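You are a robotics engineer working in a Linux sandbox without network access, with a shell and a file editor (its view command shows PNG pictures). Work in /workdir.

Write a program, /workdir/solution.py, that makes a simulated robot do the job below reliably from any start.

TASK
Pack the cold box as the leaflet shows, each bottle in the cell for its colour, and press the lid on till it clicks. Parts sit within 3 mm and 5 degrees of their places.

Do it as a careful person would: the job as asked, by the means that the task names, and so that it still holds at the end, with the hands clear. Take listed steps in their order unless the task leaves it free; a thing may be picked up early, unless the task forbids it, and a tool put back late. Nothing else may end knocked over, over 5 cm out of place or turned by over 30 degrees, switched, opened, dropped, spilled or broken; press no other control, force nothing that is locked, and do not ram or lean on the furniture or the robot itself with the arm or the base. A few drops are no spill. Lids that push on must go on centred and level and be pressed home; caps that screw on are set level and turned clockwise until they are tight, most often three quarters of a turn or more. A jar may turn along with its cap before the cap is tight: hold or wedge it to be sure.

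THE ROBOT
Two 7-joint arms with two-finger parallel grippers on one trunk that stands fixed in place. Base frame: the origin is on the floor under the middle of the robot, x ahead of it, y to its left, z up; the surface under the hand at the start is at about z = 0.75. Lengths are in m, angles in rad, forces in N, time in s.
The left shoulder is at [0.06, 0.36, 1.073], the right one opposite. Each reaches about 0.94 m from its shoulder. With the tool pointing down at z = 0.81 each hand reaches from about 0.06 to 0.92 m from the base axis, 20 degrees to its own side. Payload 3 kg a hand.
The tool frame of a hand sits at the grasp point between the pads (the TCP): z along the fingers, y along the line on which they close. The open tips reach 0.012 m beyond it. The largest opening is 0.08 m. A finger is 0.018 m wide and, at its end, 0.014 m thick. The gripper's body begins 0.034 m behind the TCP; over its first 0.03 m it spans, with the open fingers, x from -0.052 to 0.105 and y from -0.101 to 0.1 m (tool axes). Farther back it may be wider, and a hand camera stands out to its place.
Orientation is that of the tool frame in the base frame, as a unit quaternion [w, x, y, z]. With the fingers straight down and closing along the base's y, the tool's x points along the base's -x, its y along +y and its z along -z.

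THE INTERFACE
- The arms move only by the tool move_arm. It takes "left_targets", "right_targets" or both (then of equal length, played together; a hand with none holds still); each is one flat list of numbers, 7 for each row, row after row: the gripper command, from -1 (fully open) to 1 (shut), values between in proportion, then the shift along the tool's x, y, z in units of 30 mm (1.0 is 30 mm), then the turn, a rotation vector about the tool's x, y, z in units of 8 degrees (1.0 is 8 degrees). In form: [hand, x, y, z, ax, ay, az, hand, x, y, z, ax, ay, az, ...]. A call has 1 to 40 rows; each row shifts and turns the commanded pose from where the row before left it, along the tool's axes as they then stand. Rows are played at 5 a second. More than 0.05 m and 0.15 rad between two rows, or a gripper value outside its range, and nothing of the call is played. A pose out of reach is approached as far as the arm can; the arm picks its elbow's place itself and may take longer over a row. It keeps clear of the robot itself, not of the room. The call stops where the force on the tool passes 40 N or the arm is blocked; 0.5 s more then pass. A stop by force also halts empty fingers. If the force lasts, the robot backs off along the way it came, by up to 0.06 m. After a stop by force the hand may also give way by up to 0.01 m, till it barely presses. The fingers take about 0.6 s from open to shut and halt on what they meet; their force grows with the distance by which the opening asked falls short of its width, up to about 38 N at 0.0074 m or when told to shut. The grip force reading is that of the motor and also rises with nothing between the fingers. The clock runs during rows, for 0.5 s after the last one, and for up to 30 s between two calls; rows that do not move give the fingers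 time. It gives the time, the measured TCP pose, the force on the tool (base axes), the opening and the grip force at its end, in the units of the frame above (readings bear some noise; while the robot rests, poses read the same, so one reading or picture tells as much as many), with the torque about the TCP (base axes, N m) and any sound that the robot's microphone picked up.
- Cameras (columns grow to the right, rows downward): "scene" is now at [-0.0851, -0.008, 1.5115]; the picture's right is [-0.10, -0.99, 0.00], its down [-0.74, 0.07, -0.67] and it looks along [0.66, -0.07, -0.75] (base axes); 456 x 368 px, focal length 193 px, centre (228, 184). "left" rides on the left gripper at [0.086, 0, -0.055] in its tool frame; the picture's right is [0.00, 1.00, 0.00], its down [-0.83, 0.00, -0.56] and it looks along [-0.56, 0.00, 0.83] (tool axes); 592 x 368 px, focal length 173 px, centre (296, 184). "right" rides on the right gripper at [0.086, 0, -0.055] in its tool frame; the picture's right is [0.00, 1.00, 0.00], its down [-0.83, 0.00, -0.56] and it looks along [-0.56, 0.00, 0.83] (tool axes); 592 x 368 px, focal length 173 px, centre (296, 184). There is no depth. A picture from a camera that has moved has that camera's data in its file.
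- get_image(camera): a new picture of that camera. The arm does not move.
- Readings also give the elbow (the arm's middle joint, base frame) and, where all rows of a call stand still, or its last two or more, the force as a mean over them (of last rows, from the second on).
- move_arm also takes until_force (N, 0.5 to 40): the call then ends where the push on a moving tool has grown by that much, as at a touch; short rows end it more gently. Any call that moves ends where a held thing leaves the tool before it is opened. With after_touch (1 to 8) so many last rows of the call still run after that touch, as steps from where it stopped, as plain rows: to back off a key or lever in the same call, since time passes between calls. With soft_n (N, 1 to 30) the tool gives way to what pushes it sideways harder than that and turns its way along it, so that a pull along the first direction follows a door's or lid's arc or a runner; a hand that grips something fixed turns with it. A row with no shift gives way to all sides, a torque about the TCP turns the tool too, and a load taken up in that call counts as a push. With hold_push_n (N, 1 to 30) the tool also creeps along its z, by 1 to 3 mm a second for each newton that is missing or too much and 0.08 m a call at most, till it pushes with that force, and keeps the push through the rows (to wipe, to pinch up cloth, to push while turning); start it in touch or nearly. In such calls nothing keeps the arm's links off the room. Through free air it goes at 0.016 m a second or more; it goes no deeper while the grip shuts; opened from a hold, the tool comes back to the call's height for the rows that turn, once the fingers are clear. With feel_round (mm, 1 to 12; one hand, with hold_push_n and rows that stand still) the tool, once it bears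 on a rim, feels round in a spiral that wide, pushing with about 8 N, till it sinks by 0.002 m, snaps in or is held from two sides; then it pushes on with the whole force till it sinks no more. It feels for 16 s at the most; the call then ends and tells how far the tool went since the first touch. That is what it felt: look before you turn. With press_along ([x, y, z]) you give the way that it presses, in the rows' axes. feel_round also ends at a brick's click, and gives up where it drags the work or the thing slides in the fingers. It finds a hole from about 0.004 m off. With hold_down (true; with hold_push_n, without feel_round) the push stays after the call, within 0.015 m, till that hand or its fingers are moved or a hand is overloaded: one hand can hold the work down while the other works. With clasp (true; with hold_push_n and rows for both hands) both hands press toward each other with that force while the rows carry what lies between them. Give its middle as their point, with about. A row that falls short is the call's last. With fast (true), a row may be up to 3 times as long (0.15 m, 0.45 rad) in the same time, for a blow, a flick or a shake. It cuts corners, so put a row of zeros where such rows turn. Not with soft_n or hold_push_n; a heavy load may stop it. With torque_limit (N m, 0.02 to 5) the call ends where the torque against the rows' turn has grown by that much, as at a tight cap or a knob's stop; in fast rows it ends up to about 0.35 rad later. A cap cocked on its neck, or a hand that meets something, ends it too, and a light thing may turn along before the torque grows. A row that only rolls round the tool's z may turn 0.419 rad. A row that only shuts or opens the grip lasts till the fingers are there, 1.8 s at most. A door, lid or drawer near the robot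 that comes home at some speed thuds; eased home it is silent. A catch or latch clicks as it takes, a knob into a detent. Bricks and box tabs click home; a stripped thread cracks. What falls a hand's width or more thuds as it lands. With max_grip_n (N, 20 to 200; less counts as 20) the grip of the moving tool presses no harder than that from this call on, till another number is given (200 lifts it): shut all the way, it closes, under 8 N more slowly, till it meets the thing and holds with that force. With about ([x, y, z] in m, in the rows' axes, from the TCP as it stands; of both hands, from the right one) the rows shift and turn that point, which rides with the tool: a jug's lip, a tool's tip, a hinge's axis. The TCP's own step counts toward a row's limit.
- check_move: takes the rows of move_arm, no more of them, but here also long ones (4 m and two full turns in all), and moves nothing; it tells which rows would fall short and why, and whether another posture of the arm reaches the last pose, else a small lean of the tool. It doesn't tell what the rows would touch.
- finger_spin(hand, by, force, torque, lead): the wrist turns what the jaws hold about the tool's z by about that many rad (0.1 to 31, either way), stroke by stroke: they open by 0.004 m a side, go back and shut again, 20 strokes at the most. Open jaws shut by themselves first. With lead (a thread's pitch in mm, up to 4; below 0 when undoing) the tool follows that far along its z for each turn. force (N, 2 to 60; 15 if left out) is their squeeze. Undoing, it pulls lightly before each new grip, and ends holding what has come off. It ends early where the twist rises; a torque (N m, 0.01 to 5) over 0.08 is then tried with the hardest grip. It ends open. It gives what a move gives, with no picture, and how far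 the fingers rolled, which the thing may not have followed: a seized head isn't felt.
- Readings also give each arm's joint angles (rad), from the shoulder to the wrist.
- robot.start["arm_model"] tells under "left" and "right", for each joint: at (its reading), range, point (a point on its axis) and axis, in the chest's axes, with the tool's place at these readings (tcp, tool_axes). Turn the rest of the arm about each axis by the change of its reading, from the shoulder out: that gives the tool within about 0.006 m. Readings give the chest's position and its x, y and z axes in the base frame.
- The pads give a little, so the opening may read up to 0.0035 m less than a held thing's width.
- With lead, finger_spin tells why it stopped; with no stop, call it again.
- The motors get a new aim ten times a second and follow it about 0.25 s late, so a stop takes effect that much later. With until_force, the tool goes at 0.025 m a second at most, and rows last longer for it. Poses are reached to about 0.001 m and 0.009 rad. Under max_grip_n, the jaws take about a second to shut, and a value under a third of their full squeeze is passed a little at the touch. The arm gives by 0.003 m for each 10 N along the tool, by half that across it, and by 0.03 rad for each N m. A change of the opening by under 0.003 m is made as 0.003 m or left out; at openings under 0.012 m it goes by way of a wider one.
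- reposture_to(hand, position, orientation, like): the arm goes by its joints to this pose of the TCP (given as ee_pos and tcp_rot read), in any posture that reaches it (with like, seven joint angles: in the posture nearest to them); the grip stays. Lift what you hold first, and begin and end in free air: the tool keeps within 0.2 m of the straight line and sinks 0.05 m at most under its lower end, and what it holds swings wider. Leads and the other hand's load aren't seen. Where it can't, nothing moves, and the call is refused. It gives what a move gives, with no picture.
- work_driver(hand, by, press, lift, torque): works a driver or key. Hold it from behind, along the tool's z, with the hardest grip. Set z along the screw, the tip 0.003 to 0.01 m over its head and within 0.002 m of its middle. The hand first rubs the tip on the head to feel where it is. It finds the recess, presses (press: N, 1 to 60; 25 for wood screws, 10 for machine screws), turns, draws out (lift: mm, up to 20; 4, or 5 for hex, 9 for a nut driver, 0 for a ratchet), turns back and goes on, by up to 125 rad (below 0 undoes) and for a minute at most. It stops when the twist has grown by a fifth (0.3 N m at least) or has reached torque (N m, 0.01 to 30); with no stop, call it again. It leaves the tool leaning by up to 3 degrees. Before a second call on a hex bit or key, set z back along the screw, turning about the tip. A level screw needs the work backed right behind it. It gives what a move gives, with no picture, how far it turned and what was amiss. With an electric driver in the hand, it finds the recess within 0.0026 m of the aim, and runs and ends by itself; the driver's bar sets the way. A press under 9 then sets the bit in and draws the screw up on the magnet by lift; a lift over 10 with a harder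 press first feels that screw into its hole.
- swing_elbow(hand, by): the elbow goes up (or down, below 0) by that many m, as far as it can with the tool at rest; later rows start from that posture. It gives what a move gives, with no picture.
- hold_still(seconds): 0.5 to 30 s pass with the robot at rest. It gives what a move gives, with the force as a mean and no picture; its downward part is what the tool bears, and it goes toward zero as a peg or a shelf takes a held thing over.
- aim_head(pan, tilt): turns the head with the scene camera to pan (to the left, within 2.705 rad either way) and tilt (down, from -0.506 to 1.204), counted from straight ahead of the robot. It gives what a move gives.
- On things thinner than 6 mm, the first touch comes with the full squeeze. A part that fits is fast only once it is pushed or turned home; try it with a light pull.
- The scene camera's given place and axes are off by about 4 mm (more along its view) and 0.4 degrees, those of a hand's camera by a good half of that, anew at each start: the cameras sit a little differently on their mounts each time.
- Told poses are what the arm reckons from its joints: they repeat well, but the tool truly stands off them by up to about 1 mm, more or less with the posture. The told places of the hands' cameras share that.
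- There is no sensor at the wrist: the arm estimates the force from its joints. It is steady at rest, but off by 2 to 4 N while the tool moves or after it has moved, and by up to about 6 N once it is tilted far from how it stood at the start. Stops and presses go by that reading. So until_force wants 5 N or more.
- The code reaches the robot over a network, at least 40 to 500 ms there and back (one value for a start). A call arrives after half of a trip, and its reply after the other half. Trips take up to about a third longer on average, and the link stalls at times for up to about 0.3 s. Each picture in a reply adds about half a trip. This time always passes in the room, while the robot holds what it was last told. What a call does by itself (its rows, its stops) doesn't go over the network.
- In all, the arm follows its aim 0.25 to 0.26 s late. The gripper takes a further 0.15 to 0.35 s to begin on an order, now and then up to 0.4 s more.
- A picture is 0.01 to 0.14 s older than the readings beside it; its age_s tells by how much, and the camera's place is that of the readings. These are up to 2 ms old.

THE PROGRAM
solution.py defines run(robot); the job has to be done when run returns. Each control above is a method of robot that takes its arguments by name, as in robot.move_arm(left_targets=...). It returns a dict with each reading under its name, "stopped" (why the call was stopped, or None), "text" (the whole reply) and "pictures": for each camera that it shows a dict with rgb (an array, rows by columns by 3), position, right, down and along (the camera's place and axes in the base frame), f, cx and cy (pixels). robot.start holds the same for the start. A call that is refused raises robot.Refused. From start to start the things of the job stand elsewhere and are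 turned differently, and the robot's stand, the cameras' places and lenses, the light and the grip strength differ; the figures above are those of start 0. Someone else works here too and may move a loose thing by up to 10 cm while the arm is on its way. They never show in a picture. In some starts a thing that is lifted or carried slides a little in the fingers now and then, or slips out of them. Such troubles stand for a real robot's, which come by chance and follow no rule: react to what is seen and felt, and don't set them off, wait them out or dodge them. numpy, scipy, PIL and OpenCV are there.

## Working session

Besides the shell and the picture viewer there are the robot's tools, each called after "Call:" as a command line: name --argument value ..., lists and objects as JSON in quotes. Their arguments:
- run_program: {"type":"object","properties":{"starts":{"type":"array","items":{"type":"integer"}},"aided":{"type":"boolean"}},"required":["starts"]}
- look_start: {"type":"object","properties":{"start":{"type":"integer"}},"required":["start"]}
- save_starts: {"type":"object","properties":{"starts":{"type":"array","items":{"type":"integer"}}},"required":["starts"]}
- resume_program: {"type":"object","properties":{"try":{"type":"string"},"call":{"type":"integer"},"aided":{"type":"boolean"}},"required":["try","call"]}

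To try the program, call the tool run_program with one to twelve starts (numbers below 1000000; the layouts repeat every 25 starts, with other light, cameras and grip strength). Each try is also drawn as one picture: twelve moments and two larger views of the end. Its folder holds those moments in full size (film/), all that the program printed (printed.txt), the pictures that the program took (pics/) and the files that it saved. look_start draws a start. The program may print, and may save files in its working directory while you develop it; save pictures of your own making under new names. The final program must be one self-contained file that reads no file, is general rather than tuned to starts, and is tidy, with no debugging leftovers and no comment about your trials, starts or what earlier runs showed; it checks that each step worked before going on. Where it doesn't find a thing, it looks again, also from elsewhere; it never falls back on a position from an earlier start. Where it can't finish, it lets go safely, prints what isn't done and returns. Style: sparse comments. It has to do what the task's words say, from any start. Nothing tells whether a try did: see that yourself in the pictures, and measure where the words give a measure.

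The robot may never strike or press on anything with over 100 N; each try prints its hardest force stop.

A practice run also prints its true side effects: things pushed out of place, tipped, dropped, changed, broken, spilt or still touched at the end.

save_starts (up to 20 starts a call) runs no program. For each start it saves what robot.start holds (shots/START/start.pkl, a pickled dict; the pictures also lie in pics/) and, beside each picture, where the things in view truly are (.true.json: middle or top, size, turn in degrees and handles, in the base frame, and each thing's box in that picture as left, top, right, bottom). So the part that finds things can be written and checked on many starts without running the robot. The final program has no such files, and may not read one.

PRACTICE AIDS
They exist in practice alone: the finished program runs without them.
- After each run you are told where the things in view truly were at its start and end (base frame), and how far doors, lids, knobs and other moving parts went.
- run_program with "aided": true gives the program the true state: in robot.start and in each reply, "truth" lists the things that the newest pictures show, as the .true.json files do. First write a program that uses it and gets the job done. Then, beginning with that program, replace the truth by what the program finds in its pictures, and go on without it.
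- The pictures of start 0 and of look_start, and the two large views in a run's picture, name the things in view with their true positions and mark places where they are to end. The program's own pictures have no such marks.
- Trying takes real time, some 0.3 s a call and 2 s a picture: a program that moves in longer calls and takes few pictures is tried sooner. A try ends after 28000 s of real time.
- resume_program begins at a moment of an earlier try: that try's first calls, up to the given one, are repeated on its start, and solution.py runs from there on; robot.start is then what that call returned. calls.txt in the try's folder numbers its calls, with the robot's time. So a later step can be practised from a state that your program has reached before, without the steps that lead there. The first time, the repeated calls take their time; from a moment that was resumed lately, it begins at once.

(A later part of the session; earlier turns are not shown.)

```bash
cd /workdir/dev; cat p3_see.py p4_move.py
```

```text
# ---------------------------------------------------------------- pictures

class Camera:
    """What has been learnt of a camera: how it sits on its mount, and its colour cast."""

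    def __init__(self, name):
        self.name = name
        self.mount = np.eye(4)
        self.gains = np.ones(3, np.float32)
        self.known = False


MOUNT_SPREAD = [0.002, 0.002, 0.0045, 0.004, 0.004, 0.004]
STOUTNESS = 0.0005


def ramp(value, low, high):
    return np.clip((value - low) / (high - low), 0, 1)


# Middle and half-width of the hue, and the least saturation.
HUES = {'pink': (338, 17, 0.36), 'green': (122, 26, 0.36), 'yellow': (45, 10, 0.70), 'blue': (208, 16, 0.50),
        'orange': (17, 10, 0.68), 'wood': (35, 13, 0.28)}
FLAVOURS = ('pink', 'green', 'yellow')


class View:
    def __init__(self, picture, camera, opening=None):
        axes = np.array([picture['right'], picture['down'], picture['along']], float).T
        self.told = pose(picture['position'], Rotation.from_matrix(axes).as_matrix())
        self.camera, self.opening = camera, opening
        self.f, self.centre = picture['f'], np.array([picture['cx'], picture['cy']])
        self.rgb = cv2.GaussianBlur(np.asarray(picture['rgb'])[..., :3].astype(np.float32), (0, 0), 0.5)
        self.size = np.array(self.rgb.shape[1::-1])
        self.tool = None if opening is None else self.told @ inv(EYE)
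        self.usable = np.ones(self.rgb.shape[:2], np.float32)
        if opening is not None:
            self.usable[int(self.centre[1] + 0.76 * self.f):] = 0
            for side in (1, -1):
                for part in (FINGER[:, 2] > -0.01, FINGER[:, 2] < 0):
                    points = np.vstack([FINGER[part], FINGER[part] - (0, 0, 0.008)]) + (0, opening / 2, 0)
                    pixels = self.pixels(carry(inv(EYE), points * (1, side, 1)))
                    cv2.fillConvexPoly(self.usable, cv2.convexHull(pixels.round().astype(np.int32)), 0)
            self.usable = cv2.erode(self.usable, np.ones((13, 13)))
        self.usable[:3] = self.usable[-3:] = self.usable[:, :3] = self.usable[:, -3:] = 0

    @property
    def eye(self):
        return self.told @ self.camera.mount

    def pixels(self, local):
        ahead = local[..., 2:] > 0.02
        return np.where(ahead, self.centre + self.f * local[..., :2] / np.maximum(local[..., 2:], 0.02), -99.0)

    def project(self, points):
        return self.pixels(carry(inv(self.eye), points))

    @staticmethod
    def sample(image, pixels, method=cv2.INTER_LINEAR):
        spots = (pixels.reshape(-1, 2) - 0.5).astype(np.float32)
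        count = len(spots)
        spots = np.vstack([spots, np.zeros((-count % 512 + 512, 2), np.float32)]).reshape(-1, 512, 2)
        values = cv2.remap(image, spots, None, method).reshape(-1, *image.shape[2:])
        return values[:count].reshape(pixels.shape[:-1] + image.shape[2:])

    def colours(self, pale=1.0):
        """For each colour a picture that runs from 0 to 1 where that colour shows."""
        hue, saturation, value = cv2.split(cv2.cvtColor(self.rgb * self.camera.gains / 255, cv2.COLOR_RGB2HSV))
        lit = ramp(value, 0.05, 0.12) * self.usable
        maps = {name: lit * ramp(saturation / pale, least - 0.08, least + 0.04)
                * ramp(np.abs((hue - middle + 180) % 360 - 180), width + 3, width - 3)
                for name, (middle, width, least) in HUES.items()}
        maps['wood'] *= 1 - maps['yellow']
        maps['white'] = self.usable * ramp(saturation, 0.3, 0.2) * ramp(value, 0.25, 0.4)
        return maps

    def slopes(self, pixels, normals, reach, greys=1.0):
        """How fast the picture changes along each normal, in half pixels to just beyond reach; and the peaks."""
        steps = np.arange(-reach - 1.5, reach + 1.51, 0.5)
        across = pixels[:, None] + steps[:, None] * normals[:, None]
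        along = normals[:, None, ::-1] * (1, -1)
        profile = sum(self.sample(self.rgb, across + k * along, cv2.INTER_CUBIC) for k in (-1.3, 0, 1.3)) / 3
        profile = (2 - greys) * (profile - (1 - greys) * profile.mean(2, keepdims=True))
        slope = np.linalg.norm(profile[:, 2:] - profile[:, :-2], axis=2)
        return slope, (slope[:, 1:-1] >= slope[:, :-2]) & (slope[:, 1:-1] > slope[:, 2:])

    def find_edges(self, pixels, normals, reach, greys=1.0):
        """The offset along each normal to the likeliest edge within reach, and that edge's strength."""
        slope, peak = self.slopes(pixels, normals, reach, greys)
        steps = np.arange(-reach - 0.5, reach + 0.51, 0.5)
        merit = peak * np.sqrt(slope[:, 1:-1]) * np.exp(-0.5 * (steps / (0.7 * reach)) ** 2)
        row, best = np.arange(len(pixels)), merit.argmax(1)
        a, b, c = slope[row, best], slope[row, best + 1], slope[row, best + 2]
        return steps[best] + 0.25 * (a - c) / np.minimum(a - 2 * b + c, -1e-6), b * (merit.max(1) > 0)


def visible_edges(view, eye, shape, at, others):
    """Points on the shape's edges that the view shows, with their pixels and normals."""
    local = inv(eye) @ at
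    seen_from = inv(local)[:3, 3]
    lines = shape.edges(seen_from)
    span = np.linalg.norm(lines[:, 1] - lines[:, 0], axis=1)
    spacing = max(0.002, 3 * np.linalg.norm(seen_from - shape.middle) / view.f)
    counts = np.maximum(np.where(span > 0.008, shape.fewest, 1), span / spacing).astype(int)
    lines = np.repeat(lines, counts, axis=0)
    share = np.concatenate([(np.arange(n) + 0.5) / n for n in counts] + [np.zeros(0)])[:, None]
    points = lines[:, 0] + share * (lines[:, 1] - lines[:, 0])
    pixels = view.pixels(carry(local, points))
    along = view.pixels(carry(local, points + 1e-4 * unit(lines[:, 1] - lines[:, 0]))) - pixels
    keep = (view.sample(view.usable, pixels) > 0.99) & (np.linalg.norm(along, axis=1) > 1e-3)
    keep[keep] = ~hidden(seen_from, points[keep], shape.solids, -shape.shrink)
    for other in others:
        if keep.any():
            grown = -0.001 if other.kind in ('board', 'leaflet') else 0.0012
            keep[keep] = ~hidden(eye[:3, 3], carry(at, points[keep]), other.solids(), grown)
    return points[keep], pixels[keep], unit(along[keep])[:, ::-1] * (1, -1)


def worth(strength):
    return 0.6 * ramp(strength, 2.5, 7) + 0.4 * ramp(strength, 7, 25)


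def best_shift(edges, effects):
    """A search over the unknowns, counted in their spreads, for the values that put most points on edges.

    Each row of edges marks the edges along one point's normal; effects tell how the unknowns move it.
    """
    random = np.random.default_rng(0)
    _, sizes, ways = np.linalg.svd(effects / np.sqrt(len(effects)), full_matrices=False)
    ways, sizes = ways[sizes > 0.15], sizes[sizes > 0.15]
    moves = (2 * ways @ effects.T).astype(np.float32)
    rows, last = np.arange(len(edges)) * edges.shape[1], edges.shape[1] - 1
    trials = random.normal(size=(3000, len(ways))) * random.uniform(0.3, 1.3, (3000, 1))
    for blur, kept in ((1.5, 40), (1.2, 24), (1.0, 12), (0.8, 6), (0.7, 3), (0.6, 1)):
        table = np.zeros_like(edges)
        for k in range(-int(5 * blur), int(5 * blur) + 1):
            np.maximum(table, np.roll(edges, k, 1) * np.exp(-0.5 * (k / 2 / blur) ** 2), out=table)
        table[:, [0, -1]] = 0
        spots = np.clip(trials.astype(np.float32) @ moves + last / 2 + 0.5, 0, last).astype(int)
        scores = table.ravel()[rows + spots].sum(1) - 0.7 * (trials ** 2).sum(1)
        best = trials[np.argsort(-scores)[:kept]]
        steps = random.normal(size=(1200 // kept, *best.shape)) * np.minimum(0.5, 0.5 * blur / sizes)
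        trials = np.vstack([best, *(best + steps)])
    return best[0] @ ways


class Fit:
    """Fits a shape's pose to the edges in some views, from a guess and its spread (in the shape's axes).

    Given the pose as each view alone shows it (apart), it also fits the mount of the views' camera.
    """

    def __init__(self, shape, guess, spread, views, others=(), jitter=0.0003, apart=None, pivot=None):
        self.shape, self.guess, self.views, self.apart = shape, guess, views, apart
        self.pivot = shape.middle if pivot is None else pivot
        self.others = solid(others)
        sigma = [*spread, *(MOUNT_SPREAD if apart else [0] * 6)]
        for view in views:
            known = view.camera.known or apart
            sigma += [jitter] * 3 + [2 * jitter] * 3 if known else MOUNT_SPREAD
        sigma = np.array(sigma + [0 if shape is SHAPES['box'] else STOUTNESS]) + 1e-7
        self.x = np.zeros(len(sigma))
        if apart:
            self.x[12:-1] = np.concatenate([untwist(inv(v.told) @ guess @ inv(T) @ v.eye) for v, T in zip(views, apart)])
        else:
            self.search(sigma)
        for reach in (2.5, 2, 1.5, 1.5):
            H, g, hits = np.diag(sigma ** -2), -self.x / sigma ** 2, dict.fromkeys(views, np.zeros((2, 0)))
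            for view, pixels, normals, J in self.samples():
                offset, strength = view.find_edges(pixels, normals, reach, self.shape.greys)
                weight = ramp(strength, 2, 14) / (1 + (offset / (0.3 * reach)) ** 2) / 0.6 ** 2
                H += J.T @ (J * weight[:, None])
                g += J.T @ (weight * offset)
                hits[view] = np.array([ramp(strength, 2.5, 6), worth(strength)]) * ramp(np.abs(offset), 1.0, 0.6)
            self.x += np.linalg.solve(H, g)
        self.at, self.moved, self.mount = self.placed(), self.x[:6], twist(self.x[6:12])
        self.doubt = np.sqrt(np.diag(np.linalg.inv(H)))[:6]
        self.matches = [found.sum() / (len(found) + 5) for found, _ in hits.values()]
        hits = np.hstack([np.zeros((2, 0)), *hits.values()])
        self.count = hits.shape[1]
        self.match = hits[0].sum() / (self.count + 5)
        self.merit = hits[1].sum() - 0.3 * self.count - 0.5 * np.sum((self.moved / sigma[:6]) ** 2)

    def placed(self):
        centre = pose(self.pivot)
        return self.guess @ centre @ twist(self.x[:6]) @ inv(centre)

    def samples(self):
        """For each view: edge pixels, their normals, and how the unknowns move them along these."""
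        at = self.placed()
        for k, view in enumerate(self.views):
            own = slice(12 + 6 * k, 18 + 6 * k)
            eye = (view.told if self.apart else view.eye) @ twist(self.x[6:12] + self.x[own])
            points, pixels, normals = visible_edges(view, eye, self.shape, at, self.others)
            if len(points) > 3:
                local = inv(eye) @ at
                seen = carry(local, points)
                a = np.c_[normals, -(normals * seen[:, :2]).sum(1) / seen[:, 2]] * view.f / seen[:, 2:]
                J = np.zeros((len(points), len(self.x)))
                J[:, :3] = a @ (inv(eye) @ self.guess)[:3, :3]
                J[:, 3:6] = np.cross(points - self.pivot, a @ local[:3, :3])
                J[:, 6:12] = J[:, own] = -np.c_[a, np.cross(seen, a)]
                J[:, -1] = (a @ local[:3, :3] * self.shape.outward(points)).sum(1)
                yield view, pixels + self.x[-1] * J[:, -1:] * normals, normals, J

    def search(self, sigma):
        samples = list(self.samples())
        if samples:
            effects = np.vstack([J for *_, J in samples]) * sigma
            reach = int(np.clip(3 * np.percentile(np.linalg.norm(effects, axis=1), 80), 4, 30))
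            slopes = [view.slopes(pixels, normals, reach, self.shape.greys) for view, pixels, normals, _ in samples]
            edges = np.vstack([peak * worth(slope[:, 1:-1]) for slope, peak in slopes])
            thin = len(edges) // 300 + 1
            self.x += sigma * best_shift(edges[::thin], effects[::thin])


def best_fit(shape, guesses, spread, views, others=(), **options):
    return max((Fit(shape, guess, spread, views, others, **options) for guess in guesses), key=lambda f: f.merit)


class Plane:
    """A level grid of cells, for finding things by their look from above."""

    def __init__(self, frame, x0, x1, y0, y1, cell):
        self.frame, self.cell = frame, cell
        self.x, self.y = np.meshgrid(np.arange(x0, x1, cell), np.arange(y0, y1, cell))

    def points(self, z):
        return carry(self.frame, np.stack([self.x, self.y, np.full_like(self.x, z)], -1))

    def match(self, layer, spots, yaw):
        """For each cell, the layer's mean over the spots when they are turned by yaw and put there."""
        cells = np.round(np.asarray(spots)[:, :2] @ turn([0, 0, yaw])[:2, :2].T / self.cell).astype(int)
        half = np.abs(cells).max(0)
        kernel = np.zeros(2 * half[::-1] + 1, np.float32)
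        np.add.at(kernel, (cells[:, 1] + half[1], cells[:, 0] + half[0]), 1 / len(cells))
        return cv2.filter2D(layer.astype(np.float32), -1, kernel, borderType=cv2.BORDER_CONSTANT)

    def peaks(self, scores, yaws, z, count, apart):
        """The best poses in a stack of scores, one layer for each yaw."""
        scores, found = np.array(scores), []
        for _ in range(count):
            k, i, j = np.unravel_index(scores.argmax(), scores.shape)
            found.append((scores[k, i, j], self.frame @ flat(self.x[i, j], self.y[i, j], z, yaws[k])))
            near = np.hypot(self.x - self.x[i, j], self.y - self.y[i, j]) < apart
            for m in np.flatnonzero(np.abs(wrap(np.array(yaws) - yaws[k])) < 0.15):
                scores[m][near] = -9
        return found


def patch(x0, x1, y0, y1, step=0.01):
    return np.array(list(itertools.product(np.arange(x0, x1 + 1e-6, step), np.arange(y0, y1 + 1e-6, step))))


def find_board(views, table):
    """Likely places of the box, from the colours of the packing board and of what stands on it."""
    plane = Plane(np.eye(4), -0.2, 1.5, -1.2, 1.4, 0.008)
    maps = [view.colours() for view in views]

    def layer(colour, z):
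        pixels = [view.project(plane.points(table + BOARD_THICK + z)) for view in views]
        shows = sum(View.sample(m[colour], p) for m, p in zip(maps, pixels))
        return shows / (sum(View.sample(v.usable, p) for v, p in zip(views, pixels)) + 0.5)

    x0, x1, y0, y1 = BOARD_SPAN
    packs = [(x, y + d) for name, x, y, _ in HOLDERS if name == 'ice pack' for d in np.linspace(-0.04, 0.04, 9)]
    beyond = np.vstack([patch(x0, x1, y0 - 0.035, y0 - 0.015), patch(x1 + 0.015, x1 + 0.06, y0, y1)])
    wood, blue, white = layer('wood', 0), layer('blue', 0.075) + layer('blue', 0.045), layer('white', 0.075)
    terms = [(wood, patch(x0 + 0.1, x1 - 0.01, y0 + 0.01, -0.08), 1.0), (wood, beyond, -1.0), (blue, packs, 0.5),
             (blue, np.array(packs) + (0, 0.11), -0.25), (layer('orange', 0.075), [HOLDERS[-1][1:3]], 0.2),
             (white - layer('wood', 0.075), patch(-0.125, 0.125, -0.06, 0.06), 0.7)]
    yaws = np.radians(np.arange(-180, 1, 2.5))
    scores = [sum(w * plane.match(image, spots, yaw) for image, spots, w in terms) for yaw in yaws]
    return plane.peaks(scores, yaws, table + BOARD_THICK, 3, 0.03)


# ---------------------------------------------------------------- getting about

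SIGHT = np.arccos(EYE[2, 2])


def clearance(poses, points, things):
    return gap(np.vstack([carry(T, points) for T in poses]), things)


def arm_clearance(arm, poses, things):
    """How far the forearm and wrist stay from the things; -1 where a pose is out of reach."""
    q, cost = arm.solve(poses)
    if not np.isfinite(cost).all():
        return -1
    middles, radii = arm.links(q)
    return gap(middles, things + [arm.keep_out], radii)


def find_route(arm, start, goal, points, things):
    """Stops that lead the hand, given as points with its load, to the goal: above loose things where it can."""
    ends = [(T[:3, 3], arm_clearance(arm, [T], things)) for T in (start, goal)]
    marginal = [place for place, room in ends if room == -1]
    end_rooms = [(T, clearance([T], points, things) - 0.001) for T in (start, goal)]
    arm_room = min([0.02] + [room - 0.003 for _, room in ends if room > -1])

    def room_due(T):
        """Close by an end, and straight over it, the hand may be as near to things as it is there."""
        return min(0.02, *(room + max(0, np.abs(T - end)[:2].max() - 0.01) / 3 for end, room in end_rooms))

    def lifted(T, level):
        return raised(T, max(0, TABLE + level - carry(T, points)[:, 2].min()))

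    def eased(T, by):
        out = (T[:3, 3] - arm.shoulder) * (1, 1, 0)
        return shifted(T, unit(out) * np.clip(0.48 - np.linalg.norm(out), -by, by))

    routes = [(-1 if np.allclose(start[:2], goal[:2], atol=0.02) else 6, [goal])]
    for by, level in itertools.product((0, 0.08, 0.2), (0.075, 0.115, 0.15, 0.2, 0.27, 0.34)):
        a, b = lifted(start, level), lifted(goal, level)
        a2, b2, cost = eased(a, by), eased(b, by), 5 * by + (3 * level if level > 0.1 else 3)
        routes.append((cost, [a, a2, b2, b, goal]))
        routes.append((cost + 0.5, [a, a2, pose(a2[:3, 3], b[:3, :3]), b2, b, goal]))
        routes.append((cost + 0.6, [a, a2, pose(b2[:3, 3], a[:3, :3]), b2, b, goal]))
        if by:
            routes += [(cost + 1, [a, a2, b2, goal]), (cost + 1.1, [a2, b2, b, goal]), (cost + 2, [a2, b2, goal])]
    best = (np.inf, None)
    for cost, route in sorted(routes, key=lambda r: r[0]):
        if cost >= best[0]:
            break
        stops = [b for a, b in zip([start] + route, route) if not np.allclose(a, b, atol=1e-3)] or [goal]
        poses = [T for a, b in zip([start] + stops, stops) for T in arm.between(a, b, 0.02)]
        inner = [T for T in poses[::-2] if all(np.linalg.norm(T[:3, 3] - place) > 0.04 for place in marginal)]
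        spare = arm_clearance(arm, inner, things) if inner else arm_room
        if spare >= min(arm_room, 0.004):
            rooms = gaps(np.vstack([carry(T, points) for T in poses]), things).reshape(len(poses), -1).min(1)
            due = np.array([room_due(T) for T in poses])
            cost += 200 * max(0, *(due - rooms)) + 100 * max(0, arm_room - spare)
            if (rooms >= np.minimum(due, 0.006)).all() and cost < best[0]:
                best = (cost, stops)
    return best[1]


def viewpoints(arm, target, distance, heading, slant):
    """Tool poses whose camera sees the target about so, the best first. Slant is counted from above."""
    poses, costs = [], []
    for aside, steeper, farther, under in itertools.product(
            (0, 0.3, -0.3, 0.6, -0.6, 1.0, -1.0, 1.5, -1.5), (0, 0.2, -0.2, -0.45), (1, 1.2, 1.5), (0, 0.2, 0.4)):
        angle = slant - steeper
        sight = turn([0, 0, heading + aside]) @ (np.sin(angle), 0, -np.cos(angle))
        pitch = angle - SIGHT + under
        axes = tool_axes(heading + aside, pitch)
        poses.append(pose(target - distance * farther * sight - axes @ EYE[:3, 3], axes))
        costs.append((aside / 0.6) ** 2 + (steeper / 0.3) ** 2 + ((farther - 1) / 0.25) ** 2 + (pitch / 0.5) ** 2
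                     + (under / 0.6) ** 2)
    costs = np.array(costs) + arm.solve(poses)[1]
    return [poses[k] for k in np.argsort(costs) if np.isfinite(costs[k])]


# ---------------------------------------------------------------- choosing grips

class Grips:
    """How a kind of part may be taken: its width there, and the TCP's offsets and heights with their costs.

    Settling is how far it shifts and pitches in the closing fingers. Taken at a skew, it swings into line with them.
    Where the fingers come from the side, they may stay back a little.
    """

    def __init__(self, width, offsets, heights, leans, spins=2, drops=(0,), gape=0.007, give=0.004, settling=(0, 0),
                 skews=(0,), backs=()):
        self.width, self.drops, self.gape, self.settling = width, drops, gape, settling
        self.least, self.skews = max(width - give, 0.4 * width), np.radians(skews)
        self.spins = [flat(0, 0, 0, 2 * np.pi * k / spins) for k in range(spins)]
        self.styles = [(pose((side * x, 0, z), tool_axes(0, np.radians(way * lean))) @ pose((0, 0, -back)),
                        x_cost + z_cost + min((lean / 35) ** 2, lean / 30) + (back / 0.007) ** 2)
                       for x, x_cost in offsets for side in ((1, -1) if x else (1,)) for z, z_cost in heights
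                       for lean in leans for way in ((1, -1) if lean else (1,))
                       for back in ((0, *backs) if lean > 30 else (0,))]

    def holds(self, opening):
        return self.least < opening < self.width + 0.003


GRIPS = {
    'long divider': Grips(0.003, [(0, 0), (0.045, 1.5)], [(0.052, 0), (0.055, 0.3), (0.058, 1.0)],
                          (0, 8, 16, 24), drops=(0.028,)),
    'short divider': Grips(0.003, [(0, 0), (0.018, 0.8), (0.027, 1.2)], [(0.052, 0), (0.055, 0.3), (0.058, 1.0)],
                           (0, 10, 20, 30), drops=(0.019,)),
    'ice pack': Grips(0.020, [(0, 0), (0.018, 0.4), (0.03, 1.0)], [(0.0795, 0), (0.082, 0.2)],
                      (0, 10, 20, 30, 40), drops=(0, 0.003, 0.006), settling=(0.0012, 0.025)),
    'logger': Grips(0.0146, [(0, 0), (0.003, 0.1)], [(0.082, 0), (0.085, 0.2)], (0, 12, 24, 36, 50, 63, 76, 90), 24,
                    drops=(0, 0.004, 0.008), settling=(0.0005, 0.008), backs=(0.004, 0.007, 0.01)),
    'bottle': Grips(0.0294, [(0, 0)], [(0.0865, 0)], (0, 12, 24, 36, 45, 54, 63, 72, 81, 90), 24,
                    drops=(0, 0.004), gape=0.009, settling=(0.0015, 0.03), backs=(0.004, 0.007)),
    'lid': Grips(0.0252, [(0, 0), (0.015, 0.3), (0.028, 1.0)], [(0.0655, 0), (0.068, 0.2)], (0, 10, 20, 30, 40, 48),
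                 gape=0.018, give=0.015, settling=(0.001, 0.012), skews=(0, 18, -18, 34, -34)),
}
LET_GO = 0.0035
HOVER = 0.055


class Plan:
    """One carry: the arm, the tool's pose on the part, the part's spin at the pick, and where it is to go."""

    def __init__(self, thing, arm, style, spin, target, drop, cost):
        self.thing, self.arm, self.style, self.spin = thing, arm, style, spin
        self.target, self.drop, self.cost = target, drop, cost
        self.hold = None

    def grasp(self):
        return self.thing.at @ self.spin @ self.style

    def face(self, grasp):
        """Keeps the hand's heading as in this grasp, after a round thing was measured anew."""
        if isinstance(self.thing.shape, Round):
            self.spin = flat(0, 0, 0, yaw_of(inv(self.thing.at) @ grasp @ inv(self.style)))


def plan_carry(thing, targets, arms, things, limit=np.inf):
    """The easiest way to take the thing to one of the targets, given as (pose, cost); or None."""
    grips = GRIPS[thing.kind]
    others = [t for t in things if t is not thing]
    wide, narrow = hand_points(grips.width + 2 * grips.gape), hand_points(grips.width + 2 * LET_GO)
    styles = np.array([s for s, _ in grips.styles])
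    spins = np.array(grips.spins)
    places = np.array([T @ spin for T, _ in targets for spin in spins])
    place_costs = np.repeat([c for _, c in targets], len(spins))

    def easiest(arm, poses, costs, points, among, least, drops, rise):
        best = (np.inf, None, 0)
        for k in np.argsort(costs):
            if costs[k] >= best[0]:
                break
            for drop in drops:
                T = raised(poses[k], drop)
                room = clearance([T], points, among)
                if room > least:
                    room = min(room, clearance([raised(T, h) for h in (0.012, 0.03, 0.06)], points, among))
                cost = costs[k] + 70 * (drop - drops[0]) + 100 * max(0, 0.006 - room)
                if room > least and cost < best[0]:
                    room = arm_clearance(arm, [T, raised(T, rise)], among)
                    cost += 100 * max(0, 0.015 - room) + (arm_clearance(arm, [raised(T, 0.1)], []) < 0)
                    if room > -0.008 and cost < best[0]:
                        best = (cost, k, drop)
        return best

    def swings_freely(spin):
        return gap(carry(thing.at @ spin, thing.shape.hull), [t for t in others if t.kind != 'board']) > 0.006

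    turns = np.array([[spin @ pose(style[:3, 3]) @ flat(0, 0, 0, skew) @ pose(-style[:3, 3])
                       for skew in grips.skews for spin in spins] for style in styles])
    skews = np.repeat(np.abs(grips.skews), len(spins))
    picks, puts = thing.at @ turns @ styles[:, None], places[None] @ styles[:, None]
    options = []
    for arm in arms:
        pick_costs = arm.effort(picks) + 4 * skews
        usable = np.isfinite(pick_costs).any(1)
        put_costs = np.full(puts.shape[:2], np.inf)
        put_costs[usable] = arm.effort(puts[usable]) + place_costs
        options += [(cost + pick_costs[i].min() + put_costs[i].min(), i, arm, pick_costs[i], put_costs[i])
                    for i, (_, cost) in enumerate(grips.styles)]
    plan = None
    for bound, i, arm, pick_costs, put_costs in sorted(options, key=lambda o: o[0]):
        if bound >= limit:
            break
        pick_costs[[k for k in np.flatnonzero(skews) if pick_costs[k] < limit and not swings_freely(turns[i, k])]] = np.inf
        pick_cost, j, _ = easiest(arm, picks[i], pick_costs, wide, things, 0.002, (0,), HOVER)
        if j is not None:
            put_cost, k, drop = easiest(arm, puts[i], put_costs, narrow, others, 0.0012, grips.drops, 0.085)
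            cost = grips.styles[i][1] + pick_cost + put_cost
            if cost < limit:
                plan, limit = Plan(thing, arm, styles[i], turns[i, j], places[k], drop, cost), cost
    return plan


EDGES = [pose(SHAPES['ice pack'].middle, turn([0, k * np.pi / 2, 0]) @ turn([0, 0, m * np.pi]))
         for k in range(4) for m in range(2)]


def half_across(edge):
    return np.abs(edge[:3, 2]) @ np.ptp(SHAPES['ice pack'].hull, axis=0) / 2


class Scoop:
    """A way to take a fallen ice pack by an edge: pinched at an angle, it swings into line as it is lifted.

    The edge is a frame at the pack's middle, with z pointing out through that edge and y out of the upper face.
    """

    def __init__(self, thing, edge, offset, pitch, heading, attack, depth):
        reach, pinch = half_across(edge) - 0.005, (0.015 + depth * np.sin(attack)) / np.cos(attack) + 0.005
        corner, rolled = edge @ pose((offset, -0.005, reach)), 0.005 * attack
        in_line = edge @ pose((offset, 0, reach), tool_axes(heading, pitch)) @ pose((0, 0, depth - 0.012))
        self.bite = corner @ pose(axes=turn([-attack, 0, 0])) @ pose((0, pinch / 2 - 0.01, 0)) @ inv(corner) @ in_line
        self.style, self.depth = shifted(in_line, rolled * edge[:3, 2]), max(0.001, depth - rolled)
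        self.thing, self.attack, self.width = thing, attack, min(WIDE, pinch + (0.006 if attack else 0.012))
        self.cost = (attack / 0.9) ** 2 + 0.01 / self.depth + (offset / 0.035) ** 2 + (pitch / 0.8) ** 2
        self.arm = self.target = self.hold = None

    def grasp(self):
        return self.thing.at @ self.bite

    def approach(self):
        return [self.grasp() @ pose((0, 0, -back)) for back in np.linspace(0.045, 0, 12)]

    def is_free(self, things, others):
        points, way = hand_points(self.width), self.approach()[::-2]
        return (clearance(way[:1], points, others) > 0.0015 and clearance(way, points, things) > 0.001
                and clearance([raised(way[0], h) for h in (0.02, 0.05, 0.08)], points, others) > 0.0015)


def plan_scoop(pack, holders, arms, things):
    """The easiest scoop that stands the pack in one of the holders, upright or else on its side; or None."""
    others = [t for t in things if t is not pack]
    places = np.array([T @ pose(half_across(top) * UP) @ inv(top) for T in holders for top in EDGES]).reshape(-1, 4, 4)
    place_costs = np.where(np.abs(places[:, 2, 0]) < 0.5, 0, 3 if abs(pack.at[2, 0]) < 0.9 else np.inf)
    edges = [edge for edge in EDGES if (pack.at @ edge)[2, 1] > -0.3 and (pack.at @ edge)[2, 2] > -0.5]
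    scoops = []
    for grip in itertools.product(edges, np.linspace(-0.03, 0.03, 5), np.radians((0, 25, -25, 48, -48)), (0, np.pi)):
        for attack in np.radians((0, 15, 30, 45, 57, 68)):
            tried = (Scoop(pack, *grip, attack, depth) for depth in (0.02, 0.016, 0.012, 0.009, 0.007))
            scoops += itertools.islice((s for s in tried if s.is_free(things, others)), 1)
    options = []
    for arm in arms if scoops else []:
        for scoop, cost in zip(scoops, arm.effort(np.array([s.grasp() for s in scoops]))):
            options.append((scoop.cost + cost, scoop, arm))
    best, limit = None, np.inf
    for cost, scoop, arm in sorted(options, key=lambda o: o[0]):
        if cost < limit and arm_clearance(arm, scoop.approach()[::5] + [raised(scoop.grasp(), 0.08)], others) > 0:
            puts = places @ scoop.style
            lever = np.linalg.norm((puts[:, :3, 3] - places[:, :3] @ (*pack.shape.middle, 1))[:, :2], axis=1)
            for total, place, put in zip(cost + place_costs + arm.effort(puts) + 0.3 * lever / scoop.depth, places, puts):
                if (total < limit and clearance([put], hand_points(0.034), others) > 0.004
                        and arm_clearance(arm, [put, raised(put, 0.05)], others) > 0):
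                    best, limit, scoop.arm, scoop.target = scoop, total, arm, place
    return best
```

```bash
cd /workdir/dev; cat p5_find.py
```

```text
# ---------------------------------------------------------------- finding things

def in_sight(view, points, things):
    """The pixels of points, and which of them are in the picture with none of the things in the way."""
    pixels = view.project(points)
    seen = View.sample(view.usable, pixels) > 0.99
    for thing in solid(things):
        if seen.any():
            seen[seen] = ~hidden(view.eye[:3, 3], points[seen], thing.solids(), -0.001)
    return pixels, seen


def shows_colour(view, thing, at, others):
    """How much of what the view has of a bottle, were it there, is in its colour. Other things pass."""
    if thing.kind != 'bottle':
        return 1.0
    pixels, seen = in_sight(view, carry(at, BOTTLE_CORE[BOTTLE_CORE[:, 2] > 0.06]), others)
    return View.sample(view.colours(pale=0.85)[thing.colour], pixels)[seen].mean() if seen.any() else 1.0


def calibrate(box, views, things):
    """Learns a hand camera's mount from its views of the box, and returns the fit of the box."""
    camera = views[0].camera
    camera.mount, camera.known = np.eye(4), False
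    spread = (0.008, 0.008, 0.003, 0.002, 0.002, 0.015)
    guess = max((Fit(box.shape, box.at, spread, [v], things) for v in views), key=lambda f: f.match).at
    apart = []
    for view in views:
        fit = best_fit(box.shape, [guess, box.at], spread, [view], things)
        apart.append(fit.at @ inv(view.eye @ twist(fit.x[12:18]) @ inv(view.eye) @ fit.at) @ fit.at)
    guess = flat(*guess[:2, 3], TABLE + BOARD_THICK, yaw_of(guess))
    for height in (0.02, 0.0006):
        fit = Fit(box.shape, guess, (0.01, 0.01, height, 0.001, 0.001, 0.03), views, things, apart=apart)
        dev('calib', height, fit.match, fit.x[2] * 1e3, fit.x[6:12] * 1e3)  #DEV
        camera.mount, apart = fit.mount, [fit.at] * len(views)
        if abs(fit.moved[2]) > 0.006:
            break
    camera.known = True
    learn_white(camera, box, views)
    return fit


def learn_white(camera, box, views):
    """Takes the camera's colour cast from the white box."""
    rim = np.vstack([np.linspace(a, b, 20) for a, b in outline(0.122, 0.0545, RIM)])
    shades = []
    for view in views:
        pixels, seen = in_sight(view, carry(box.at, rim), [])
        shades += [s for s in View.sample(view.rgb, pixels)[seen] if s.min() > 25 and s.max() < 245]
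    if len(shades) > 10:
        white = np.median(shades / np.mean(shades, axis=1, keepdims=True), axis=0)
        camera.gains = np.clip(1 / white, 0.75, 1.3).astype(np.float32)


def edge_picture(view, slack):
    """For each of eight directions, where the picture has an edge that runs so, give or take some pixels."""
    smooth = cv2.GaussianBlur(view.rgb, (0, 0), 0.7)
    gx, gy = (cv2.Sobel(smooth, -1, *order, scale=1 / 8) for order in ((1, 0), (0, 1)))
    xx, yy, xy = (gx * gx).sum(2), (gy * gy).sum(2), (gx * gy).sum(2)
    strength = ramp(np.hypot(xx - yy, 2 * xy) ** 0.25, 1.0, 2.4) * view.usable
    runs = np.arctan2(2 * xy, xx - yy) / 2 + np.pi / 2
    layers = [strength * ramp(np.abs(wrap(2 * (runs - k * np.pi / 8))) / 2, 0.4, 0.25) for k in range(8)]
    layers = np.stack([cv2.GaussianBlur(cv2.dilate(layer.astype(np.float32), np.ones((slack, slack))), (0, 0), 1.2)
                       for layer in layers], 2)
    return layers - 0.7 * layers.mean(2, keepdims=True)


def search_edges(lines, face, colour, plane, z, yaws, views, count, allowed):
    """The places on the plane where the views best show these lines, and this colour at the face's points."""
    lines = np.array(lines, float)
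    pieces = np.maximum(1, np.linalg.norm(lines[:, 1] - lines[:, 0], axis=1) // 0.04).astype(int)
    points = np.vstack([np.linspace(a, b, 2 * n + 1)[1::2] for (a, b), n in zip(lines, pieces)])
    ways = np.repeat(unit(lines[:, 1] - lines[:, 0]), pieces, axis=0)
    cells = plane.points(z)[allowed]
    total, shown, coloured, looked = np.zeros((4, len(yaws), len(cells)))
    for view in views:
        picture, tint, eye = edge_picture(view, 5), view.colours()[colour], inv(view.eye)
        origins = carry(eye, cells).astype(np.float32)[:, None]
        for k, yaw in enumerate(yaws):
            axes = (eye @ plane.frame @ flat(0, 0, 0, yaw))[:3, :3].T
            local = origins + (np.vstack([points, face]) @ axes).astype(np.float32)
            col, row = np.moveaxis(np.clip(view.pixels(local), 0, view.size - 1).astype(int), -1, 0)
            n, along = len(points), (ways @ axes).astype(np.float32)
            run = along[:, :2] * local[:, :n, 2:] - local[:, :n, :2] * along[:, 2:]
            layer = np.round(np.arctan2(run[..., 1], run[..., 0]) * 8 / np.pi).astype(int) % 8
            total[k] += picture[row[:, :n], col[:, :n], layer].mean(1)
            shown[k] += view.usable[row[:, :n], col[:, :n]].mean(1)
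            coloured[k] += tint[row[:, n:], col[:, n:]].mean(1)
            looked[k] += view.usable[row[:, n:], col[:, n:]].mean(1)
    scores = np.full((len(yaws), *allowed.shape), -9.0)
    scores[:, allowed] = total / (shown + 0.5) + 0.6 * coloured / (looked + 0.5)
    return [T for _, T in plane.peaks(scores, yaws, z, count, 0.025)]


def find_leaflet(board, views, things):
    plane, shape = Plane(board.at, -0.6, 0.7, 0.1, 0.45, 0.012), SHAPES['leaflet']
    face = carry(SLANT, np.insert(patch(-0.19, 0.19, -0.14, 0.14, 0.093), 2, 0, axis=1))
    guesses = search_edges(shape.lines, face, 'white', plane, -BOARD_THICK, np.radians(np.arange(-24, 25, 4)), views, 4,
                           np.ones(plane.x.shape, bool))
    return best_fit(shape, guesses, (0.012, 0.012, 0.002, 0.015, 0.003, 0.04), views, things)


# Where the leaflet's two bottle steps draw the left, middle and right bottle: across and up the sheet.
DRAWN_ROWS = ((1, ((-0.065, -0.016), (-0.0515, -0.019), (-0.038, -0.022))),
              (-1, ((0.0345, -0.023), (0.048, -0.026), (0.061, -0.029))))


def read_leaflet(leaflet, view):
    """The bottles as (column, row, colour) in the leaflet's order; None where that isn't clear."""
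    maps, cells = view.colours(pale=0.8), []
    spot, shifts = patch(-0.003, 0.003, -0.005, 0.005, 0.001), patch(-0.005, 0.005, -0.005, 0.005, 0.001)
    for row, drawn in DRAWN_ROWS:
        points = shifts[:, None, None] + np.array(drawn)[:, None] + spot
        pixels = view.project(carry(leaflet.at @ SLANT, np.insert(points, 2, 0, axis=3)))
        shares = np.stack([View.sample(maps[c], pixels).mean(2) for c in FLAVOURS], 2)
        ranked = np.sort(shares, axis=2)
        lead = ranked[..., -1] - ranked[..., -2]
        best = lead.sum(1).argmax()
        dev('read', shifts[best] * 1e3, lead[best] * 10)  #DEV
        if lead[best].min() < 0.3:
            return None
        cells += [(column, row, FLAVOURS[k]) for column, k in zip((-1, 0, 1), shares[best].argmax(1))]
    return cells


def find_lid(board, views, things):
    plane = Plane(board.at, -0.55, 0.55, -0.25, 0.2, 0.008)
    allowed = (np.abs(plane.x) > 0.19) | (np.abs(plane.y) > 0.12)
    for view in views:
        allowed &= View.sample(view.usable, view.project(plane.points(LID_BODY))) > 0
    if not allowed.any():
        return None
    lines = outline(0.1342, 0.0666, LID_BODY) + outline(0.1342, 0.0666, 0) + outline(0.0444, 0.0126, LID_TOP)
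    face = np.insert(patch(-0.11, 0.11, -0.045, 0.045, 0.044), 2, LID_BODY, axis=1)
    guesses = search_edges(lines, face, 'white', plane, 0, np.radians(np.arange(0, 180, 5)), views, 5, allowed)
    return best_fit(SHAPES['lid'], guesses, (0.01, 0.01, 0.004, 0.03, 0.03, 0.08), views, things)


def support(board, point):
    """The height of the board or the table at a point, in the box frame."""
    x, y, _ = np.moveaxis(carry(inv(board.at), point), -1, 0)
    x0, x1, y0, y1 = BOARD_SPAN
    return np.where((x > x0) & (x < x1) & (y > y0) & (y < y1), 0, -BOARD_THICK)


def levelled(T):
    """The same pose of a round thing, spun so that its y axis is level."""
    axis = T[:3, 2]
    return pose(T[:3, 3], turn([0, 0, np.arctan2(axis[1], axis[0])]) @ turn([0, tilt_of(T), 0]))


BOTTLE_CORE = np.array([(0, 0, z) for z in (0.008, 0.025, 0.045, 0.062, 0.075, 0.086)]
                       + [(r * np.cos(a), r * np.sin(a), z) for r, z in ((0.015, 0.01), (0.015, 0.055), (0.009, 0.085))
                          for a in np.arange(4) * np.pi / 2])


def colour_volumes(plane, heights, views, things):
    """For each bottle colour, how well all views agree that a cell is filled with it."""
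    points = np.stack([plane.points(z) for z in heights]).reshape(-1, 3)
    maps = [view.colours() for view in views]
    pixels = [view.project(points) for view in views]
    votes = {c: np.array([View.sample(m[c], p) for m, p in zip(maps, pixels)]) for c in (*FLAVOURS, 'white')}
    coloured = sum(votes[c] for c in FLAVOURS)
    likely = coloured.sum(0) > 0.9
    seen = np.zeros(coloured.shape, bool)
    seen[:, likely] = [in_sight(view, points[likely], things)[1] for view in views]
    volumes = {}
    for colour in FLAVOURS:
        weight = seen * np.clip(1 - 0.7 * (coloured - votes[colour]) - 0.4 * votes['white'], 0, 1)
        volumes[colour] = ((weight * votes[colour]).sum(0) / (weight.sum(0) + 0.4)).reshape(len(heights), *plane.x.shape)
    return volumes


def find_bottles(board, views, things, wanted):
    """Bottles of the wanted colours that stand, lean or lie among the other things, the clearest first."""
    plane = Plane(board.at, -0.6, 0.7, -0.27, 0.25, 0.006)
    heights = np.arange(-0.006, 0.1, plane.cell)
    volumes = colour_volumes(plane, heights, views, things)
    stances = [np.eye(3)] + [turn([0, 0, yaw]) @ turn([0, tilt, 0]) for tilt in np.radians((25, 38, 50, 63, 76, 90))
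                             for yaw in np.arange(24) * np.pi / 12]
    shape, corner = SHAPES['bottle'], np.array([plane.x[0, 0], plane.y[0, 0], heights[0]])
    cells = np.stack(np.meshgrid(heights, plane.y[:, 0], plane.x[0], indexing='ij')[::-1], -1)
    wanted, found = list(wanted), []

    def candidates(colour):
        volume, props = volumes[colour], solid(things + found)
        rows, cols = np.nonzero(volume[2:10].max(0) > 0.4)
        spots = np.c_[plane.x[rows, cols], plane.y[rows, cols], np.zeros(len(rows))]
        options = []
        for axes in stances if len(spots) else []:
            feet = spots - axes @ shape.middle
            feet[:, 2] = support(board, carry(board.at, feet * 0.5 + spots * 0.5)) + 0.0211 * np.hypot(*axes[:2, 2])
            index = np.round((feet[:, None] + BOTTLE_CORE @ axes.T - corner) / plane.cell).astype(int)[..., ::-1]
            scores = volume[tuple(np.moveaxis(np.clip(index, 0, np.array(volume.shape) - 1), -1, 0))].mean(1)
            if 0.1 < axes[2, 2] < 1:
                cap_room = gaps(carry(board.at, feet + 0.08 * axes[:, 2]), props)
                scores *= 1 - 0.4 * ramp(np.abs(cap_room - 0.018), 0.007, 0.014)
            options.append((scores.max(), board.at @ pose(feet[scores.argmax()], axes)))
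        return sorted(options, key=lambda o: -o[0])

    while wanted:
        colour, options = max(((c, candidates(c)) for c in set(wanted)), key=lambda o: o[1][0][0] if o[1] else 0)
        if not options or options[0][0] < 0.38:
            break
        middle, guesses = carry(options[0][1], shape.middle), []
        for score, T in options:
            if (score > 0.7 * options[0][0] and np.linalg.norm(carry(T, shape.middle) - middle) < 0.045
                    and all(T[:3, 2] @ other[:3, 2] < 0.96 for other in guesses)):
                guesses.append(T)
        fit = None
        for guess in guesses[:8]:
            other = fit_bottle(guess, board, views, things + found, 0.005)
            fit = other if fit is None or other.merit > fit.merit else fit
            if fit.match > 0.8:
                break
        bottle = Thing('bottle', fit.at, colour)
        dev('bottle', colour, options[0][0], fit.match, carry(inv(board.at), bottle.middle()) * 1e3, np.degrees(tilt_of(fit.at)))  #DEV
        local = carry(inv(inv(board.at) @ fit.at), cells) - shape.middle
        for volume in volumes.values():
            volume[(np.hypot(local[..., 0], local[..., 1]) < 0.026) & (np.abs(local[..., 2]) < 0.052)] = 0
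        if fit.match > 0.4:
            found.append(bottle)
            wanted.remove(colour)
    return found


def fit_bottle(guess, board, views, things, spread):
    """Fits a loose bottle, which stands on the board or the table unless it clearly lies or leans on something."""
    shape = SHAPES['bottle']
    if tilt_of(guess) > 0.15:
        fit = Fit(shape, guess, (spread, spread, spread, 25 * spread, 25 * spread, 0), views, things)
        if tilt_of(fit.at) > 0.2:
            room = gaps(carry(fit.at, shape.hull), solid(things))
            unsteady = max(abs(room[shape.hull[:, 2] < 0.03].min()), abs(room[shape.hull[:, 2] > 0.045].min()))
            dev('   steady', unsteady * 1e3, fit.match, fit.merit, np.degrees(tilt_of(fit.at)))  #DEV
            fit.merit -= 0.2 * fit.count * ramp(unsteady, 0.004, 0.014)
            fit.at = levelled(fit.at)
            return fit
        guess = fit.at
    x, y, _ = carry(inv(board.at), carry(guess, shape.middle))
    standing = board.at @ flat(x, y, support(board, guess[:3, 3]))
    return Fit(shape, standing, (spread, spread, 0.001, 0.01, 0.01, 0), views, things)


def silhouette_search(shape, middle, views, masks, things):
    """The pose near a point in which the shape's bounding block covers most of the colour and little else."""
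    random, half = np.random.default_rng(0), np.ptp(shape.hull, axis=0) / 2
    sheaves = []
    for view, mask in zip(views, masks):
        eye = view.eye[:3, 3]
        across = np.linalg.svd((middle - eye)[None])[2][1:]
        spots = middle + 0.03 * unit(eye - middle) + patch(-0.075, 0.075, -0.075, 0.075, 0.003 + half.min() / 8) @ across
        pixels, seen = in_sight(view, spots, things)
        votes = View.sample(mask, pixels)
        counted = (votes > 0) | (votes < 0) & seen
        sheaves.append((eye, (spots - eye)[counted].astype(np.float32), votes[counted]))

    def score(places, axes):
        total = 0
        for eye, rays, votes in sheaves:
            start = np.einsum('nij,ni->nj', axes, eye - places).astype(np.float32)[..., None]
            slow = 1 / (axes.transpose(0, 2, 1).astype(np.float32) @ rays.T + 1e-9)
            cross, depth = -start * slow, half[:, None].astype(np.float32) * np.abs(slow)
            total = total + ((cross - depth).max(1) < (cross + depth).min(1)) @ votes
        return total

    places, axes = middle + 0.012 * random.normal(size=(900, 3)), Rotation.random(900, random_state=0).as_matrix()
    for size, kept in zip(np.geomspace(1, 0.08, 12), np.geomspace(30, 1, 12).astype(int)):
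        best = np.tile(np.argsort(-score(places, axes))[:kept], 240 // kept)
        steps = size * random.normal(size=(len(best), 6)) * (np.arange(len(best)) >= kept)[:, None]
        places, axes = places[best] + 0.009 * steps[:, :3], axes[best] @ turn(0.25 * steps[:, 3:])
    return pose(places[0], axes[0]) @ pose(-shape.middle)


def find_fallen(thing, board, views, things):
    """The fit of an ice pack, a bottle or the logger that may have come to rest in any way; or None."""
    shape, masks = thing.shape, []
    for view in views:
        maps = view.colours()
        masks.append(2 * cv2.morphologyEx(maps[thing.colour], cv2.MORPH_CLOSE, np.ones((3, 3))) - view.usable)
        if thing.kind == 'bottle':
            masks[-1] += 0.7 * maps['white']
        for twin in (t for t in things if t.name == thing.name):
            pixels, seen = in_sight(view, carry(twin.at, shape.hull), [t for t in things if t is not twin])
            if seen.any():
                cv2.fillConvexPoly(masks[-1], cv2.convexHull(pixels[seen].round().astype(np.int32)), 0)
    plane, heights = Plane(board.at, -0.6, 0.7, -0.27, 0.25, 0.006), np.arange(0, 0.15, 0.006)
    points = np.stack([plane.points(z) for z in heights])
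    votes = np.array([View.sample(mask, view.project(points)) for view, mask in zip(views, masks)])
    likely = np.maximum(votes, 0).sum(0) > 1.2
    votes = votes[:, likely] * [in_sight(view, points[likely], things)[1] for view in views]
    volume = np.zeros(likely.shape)
    volume[likely] = np.maximum(0, votes.sum(0) / (np.abs(votes).sum(0) + 0.7)) ** 3
    volume = gaussian_filter(volume, 3, mode='constant')
    if not volume.any():
        return None
    T = silhouette_search(shape, points.reshape(-1, 3)[volume.argmax()], views, masks, things)
    quarters = (0, 2) if isinstance(shape, Round) else (0, 1)
    guesses = [T @ pose(shape.middle, turn([0, k * np.pi / 2, 0])) @ pose(-shape.middle) for k in quarters]
    fit = best_fit(shape, guesses, (0.004, 0.004, 0.005, 0.08, 0.08, 0.06), views, things)
    fit = Fit(shape, fit.at, (0.002, 0.002, 0.002, 0.03, 0.03, 0.03), views, things)
    if isinstance(shape, Round):
        fit.at = levelled(fit.at)
    elif fit.at[2, 2] < 0:
        fit.at = fit.at @ EDGES[4] @ inv(EDGES[0])
    return fit
```

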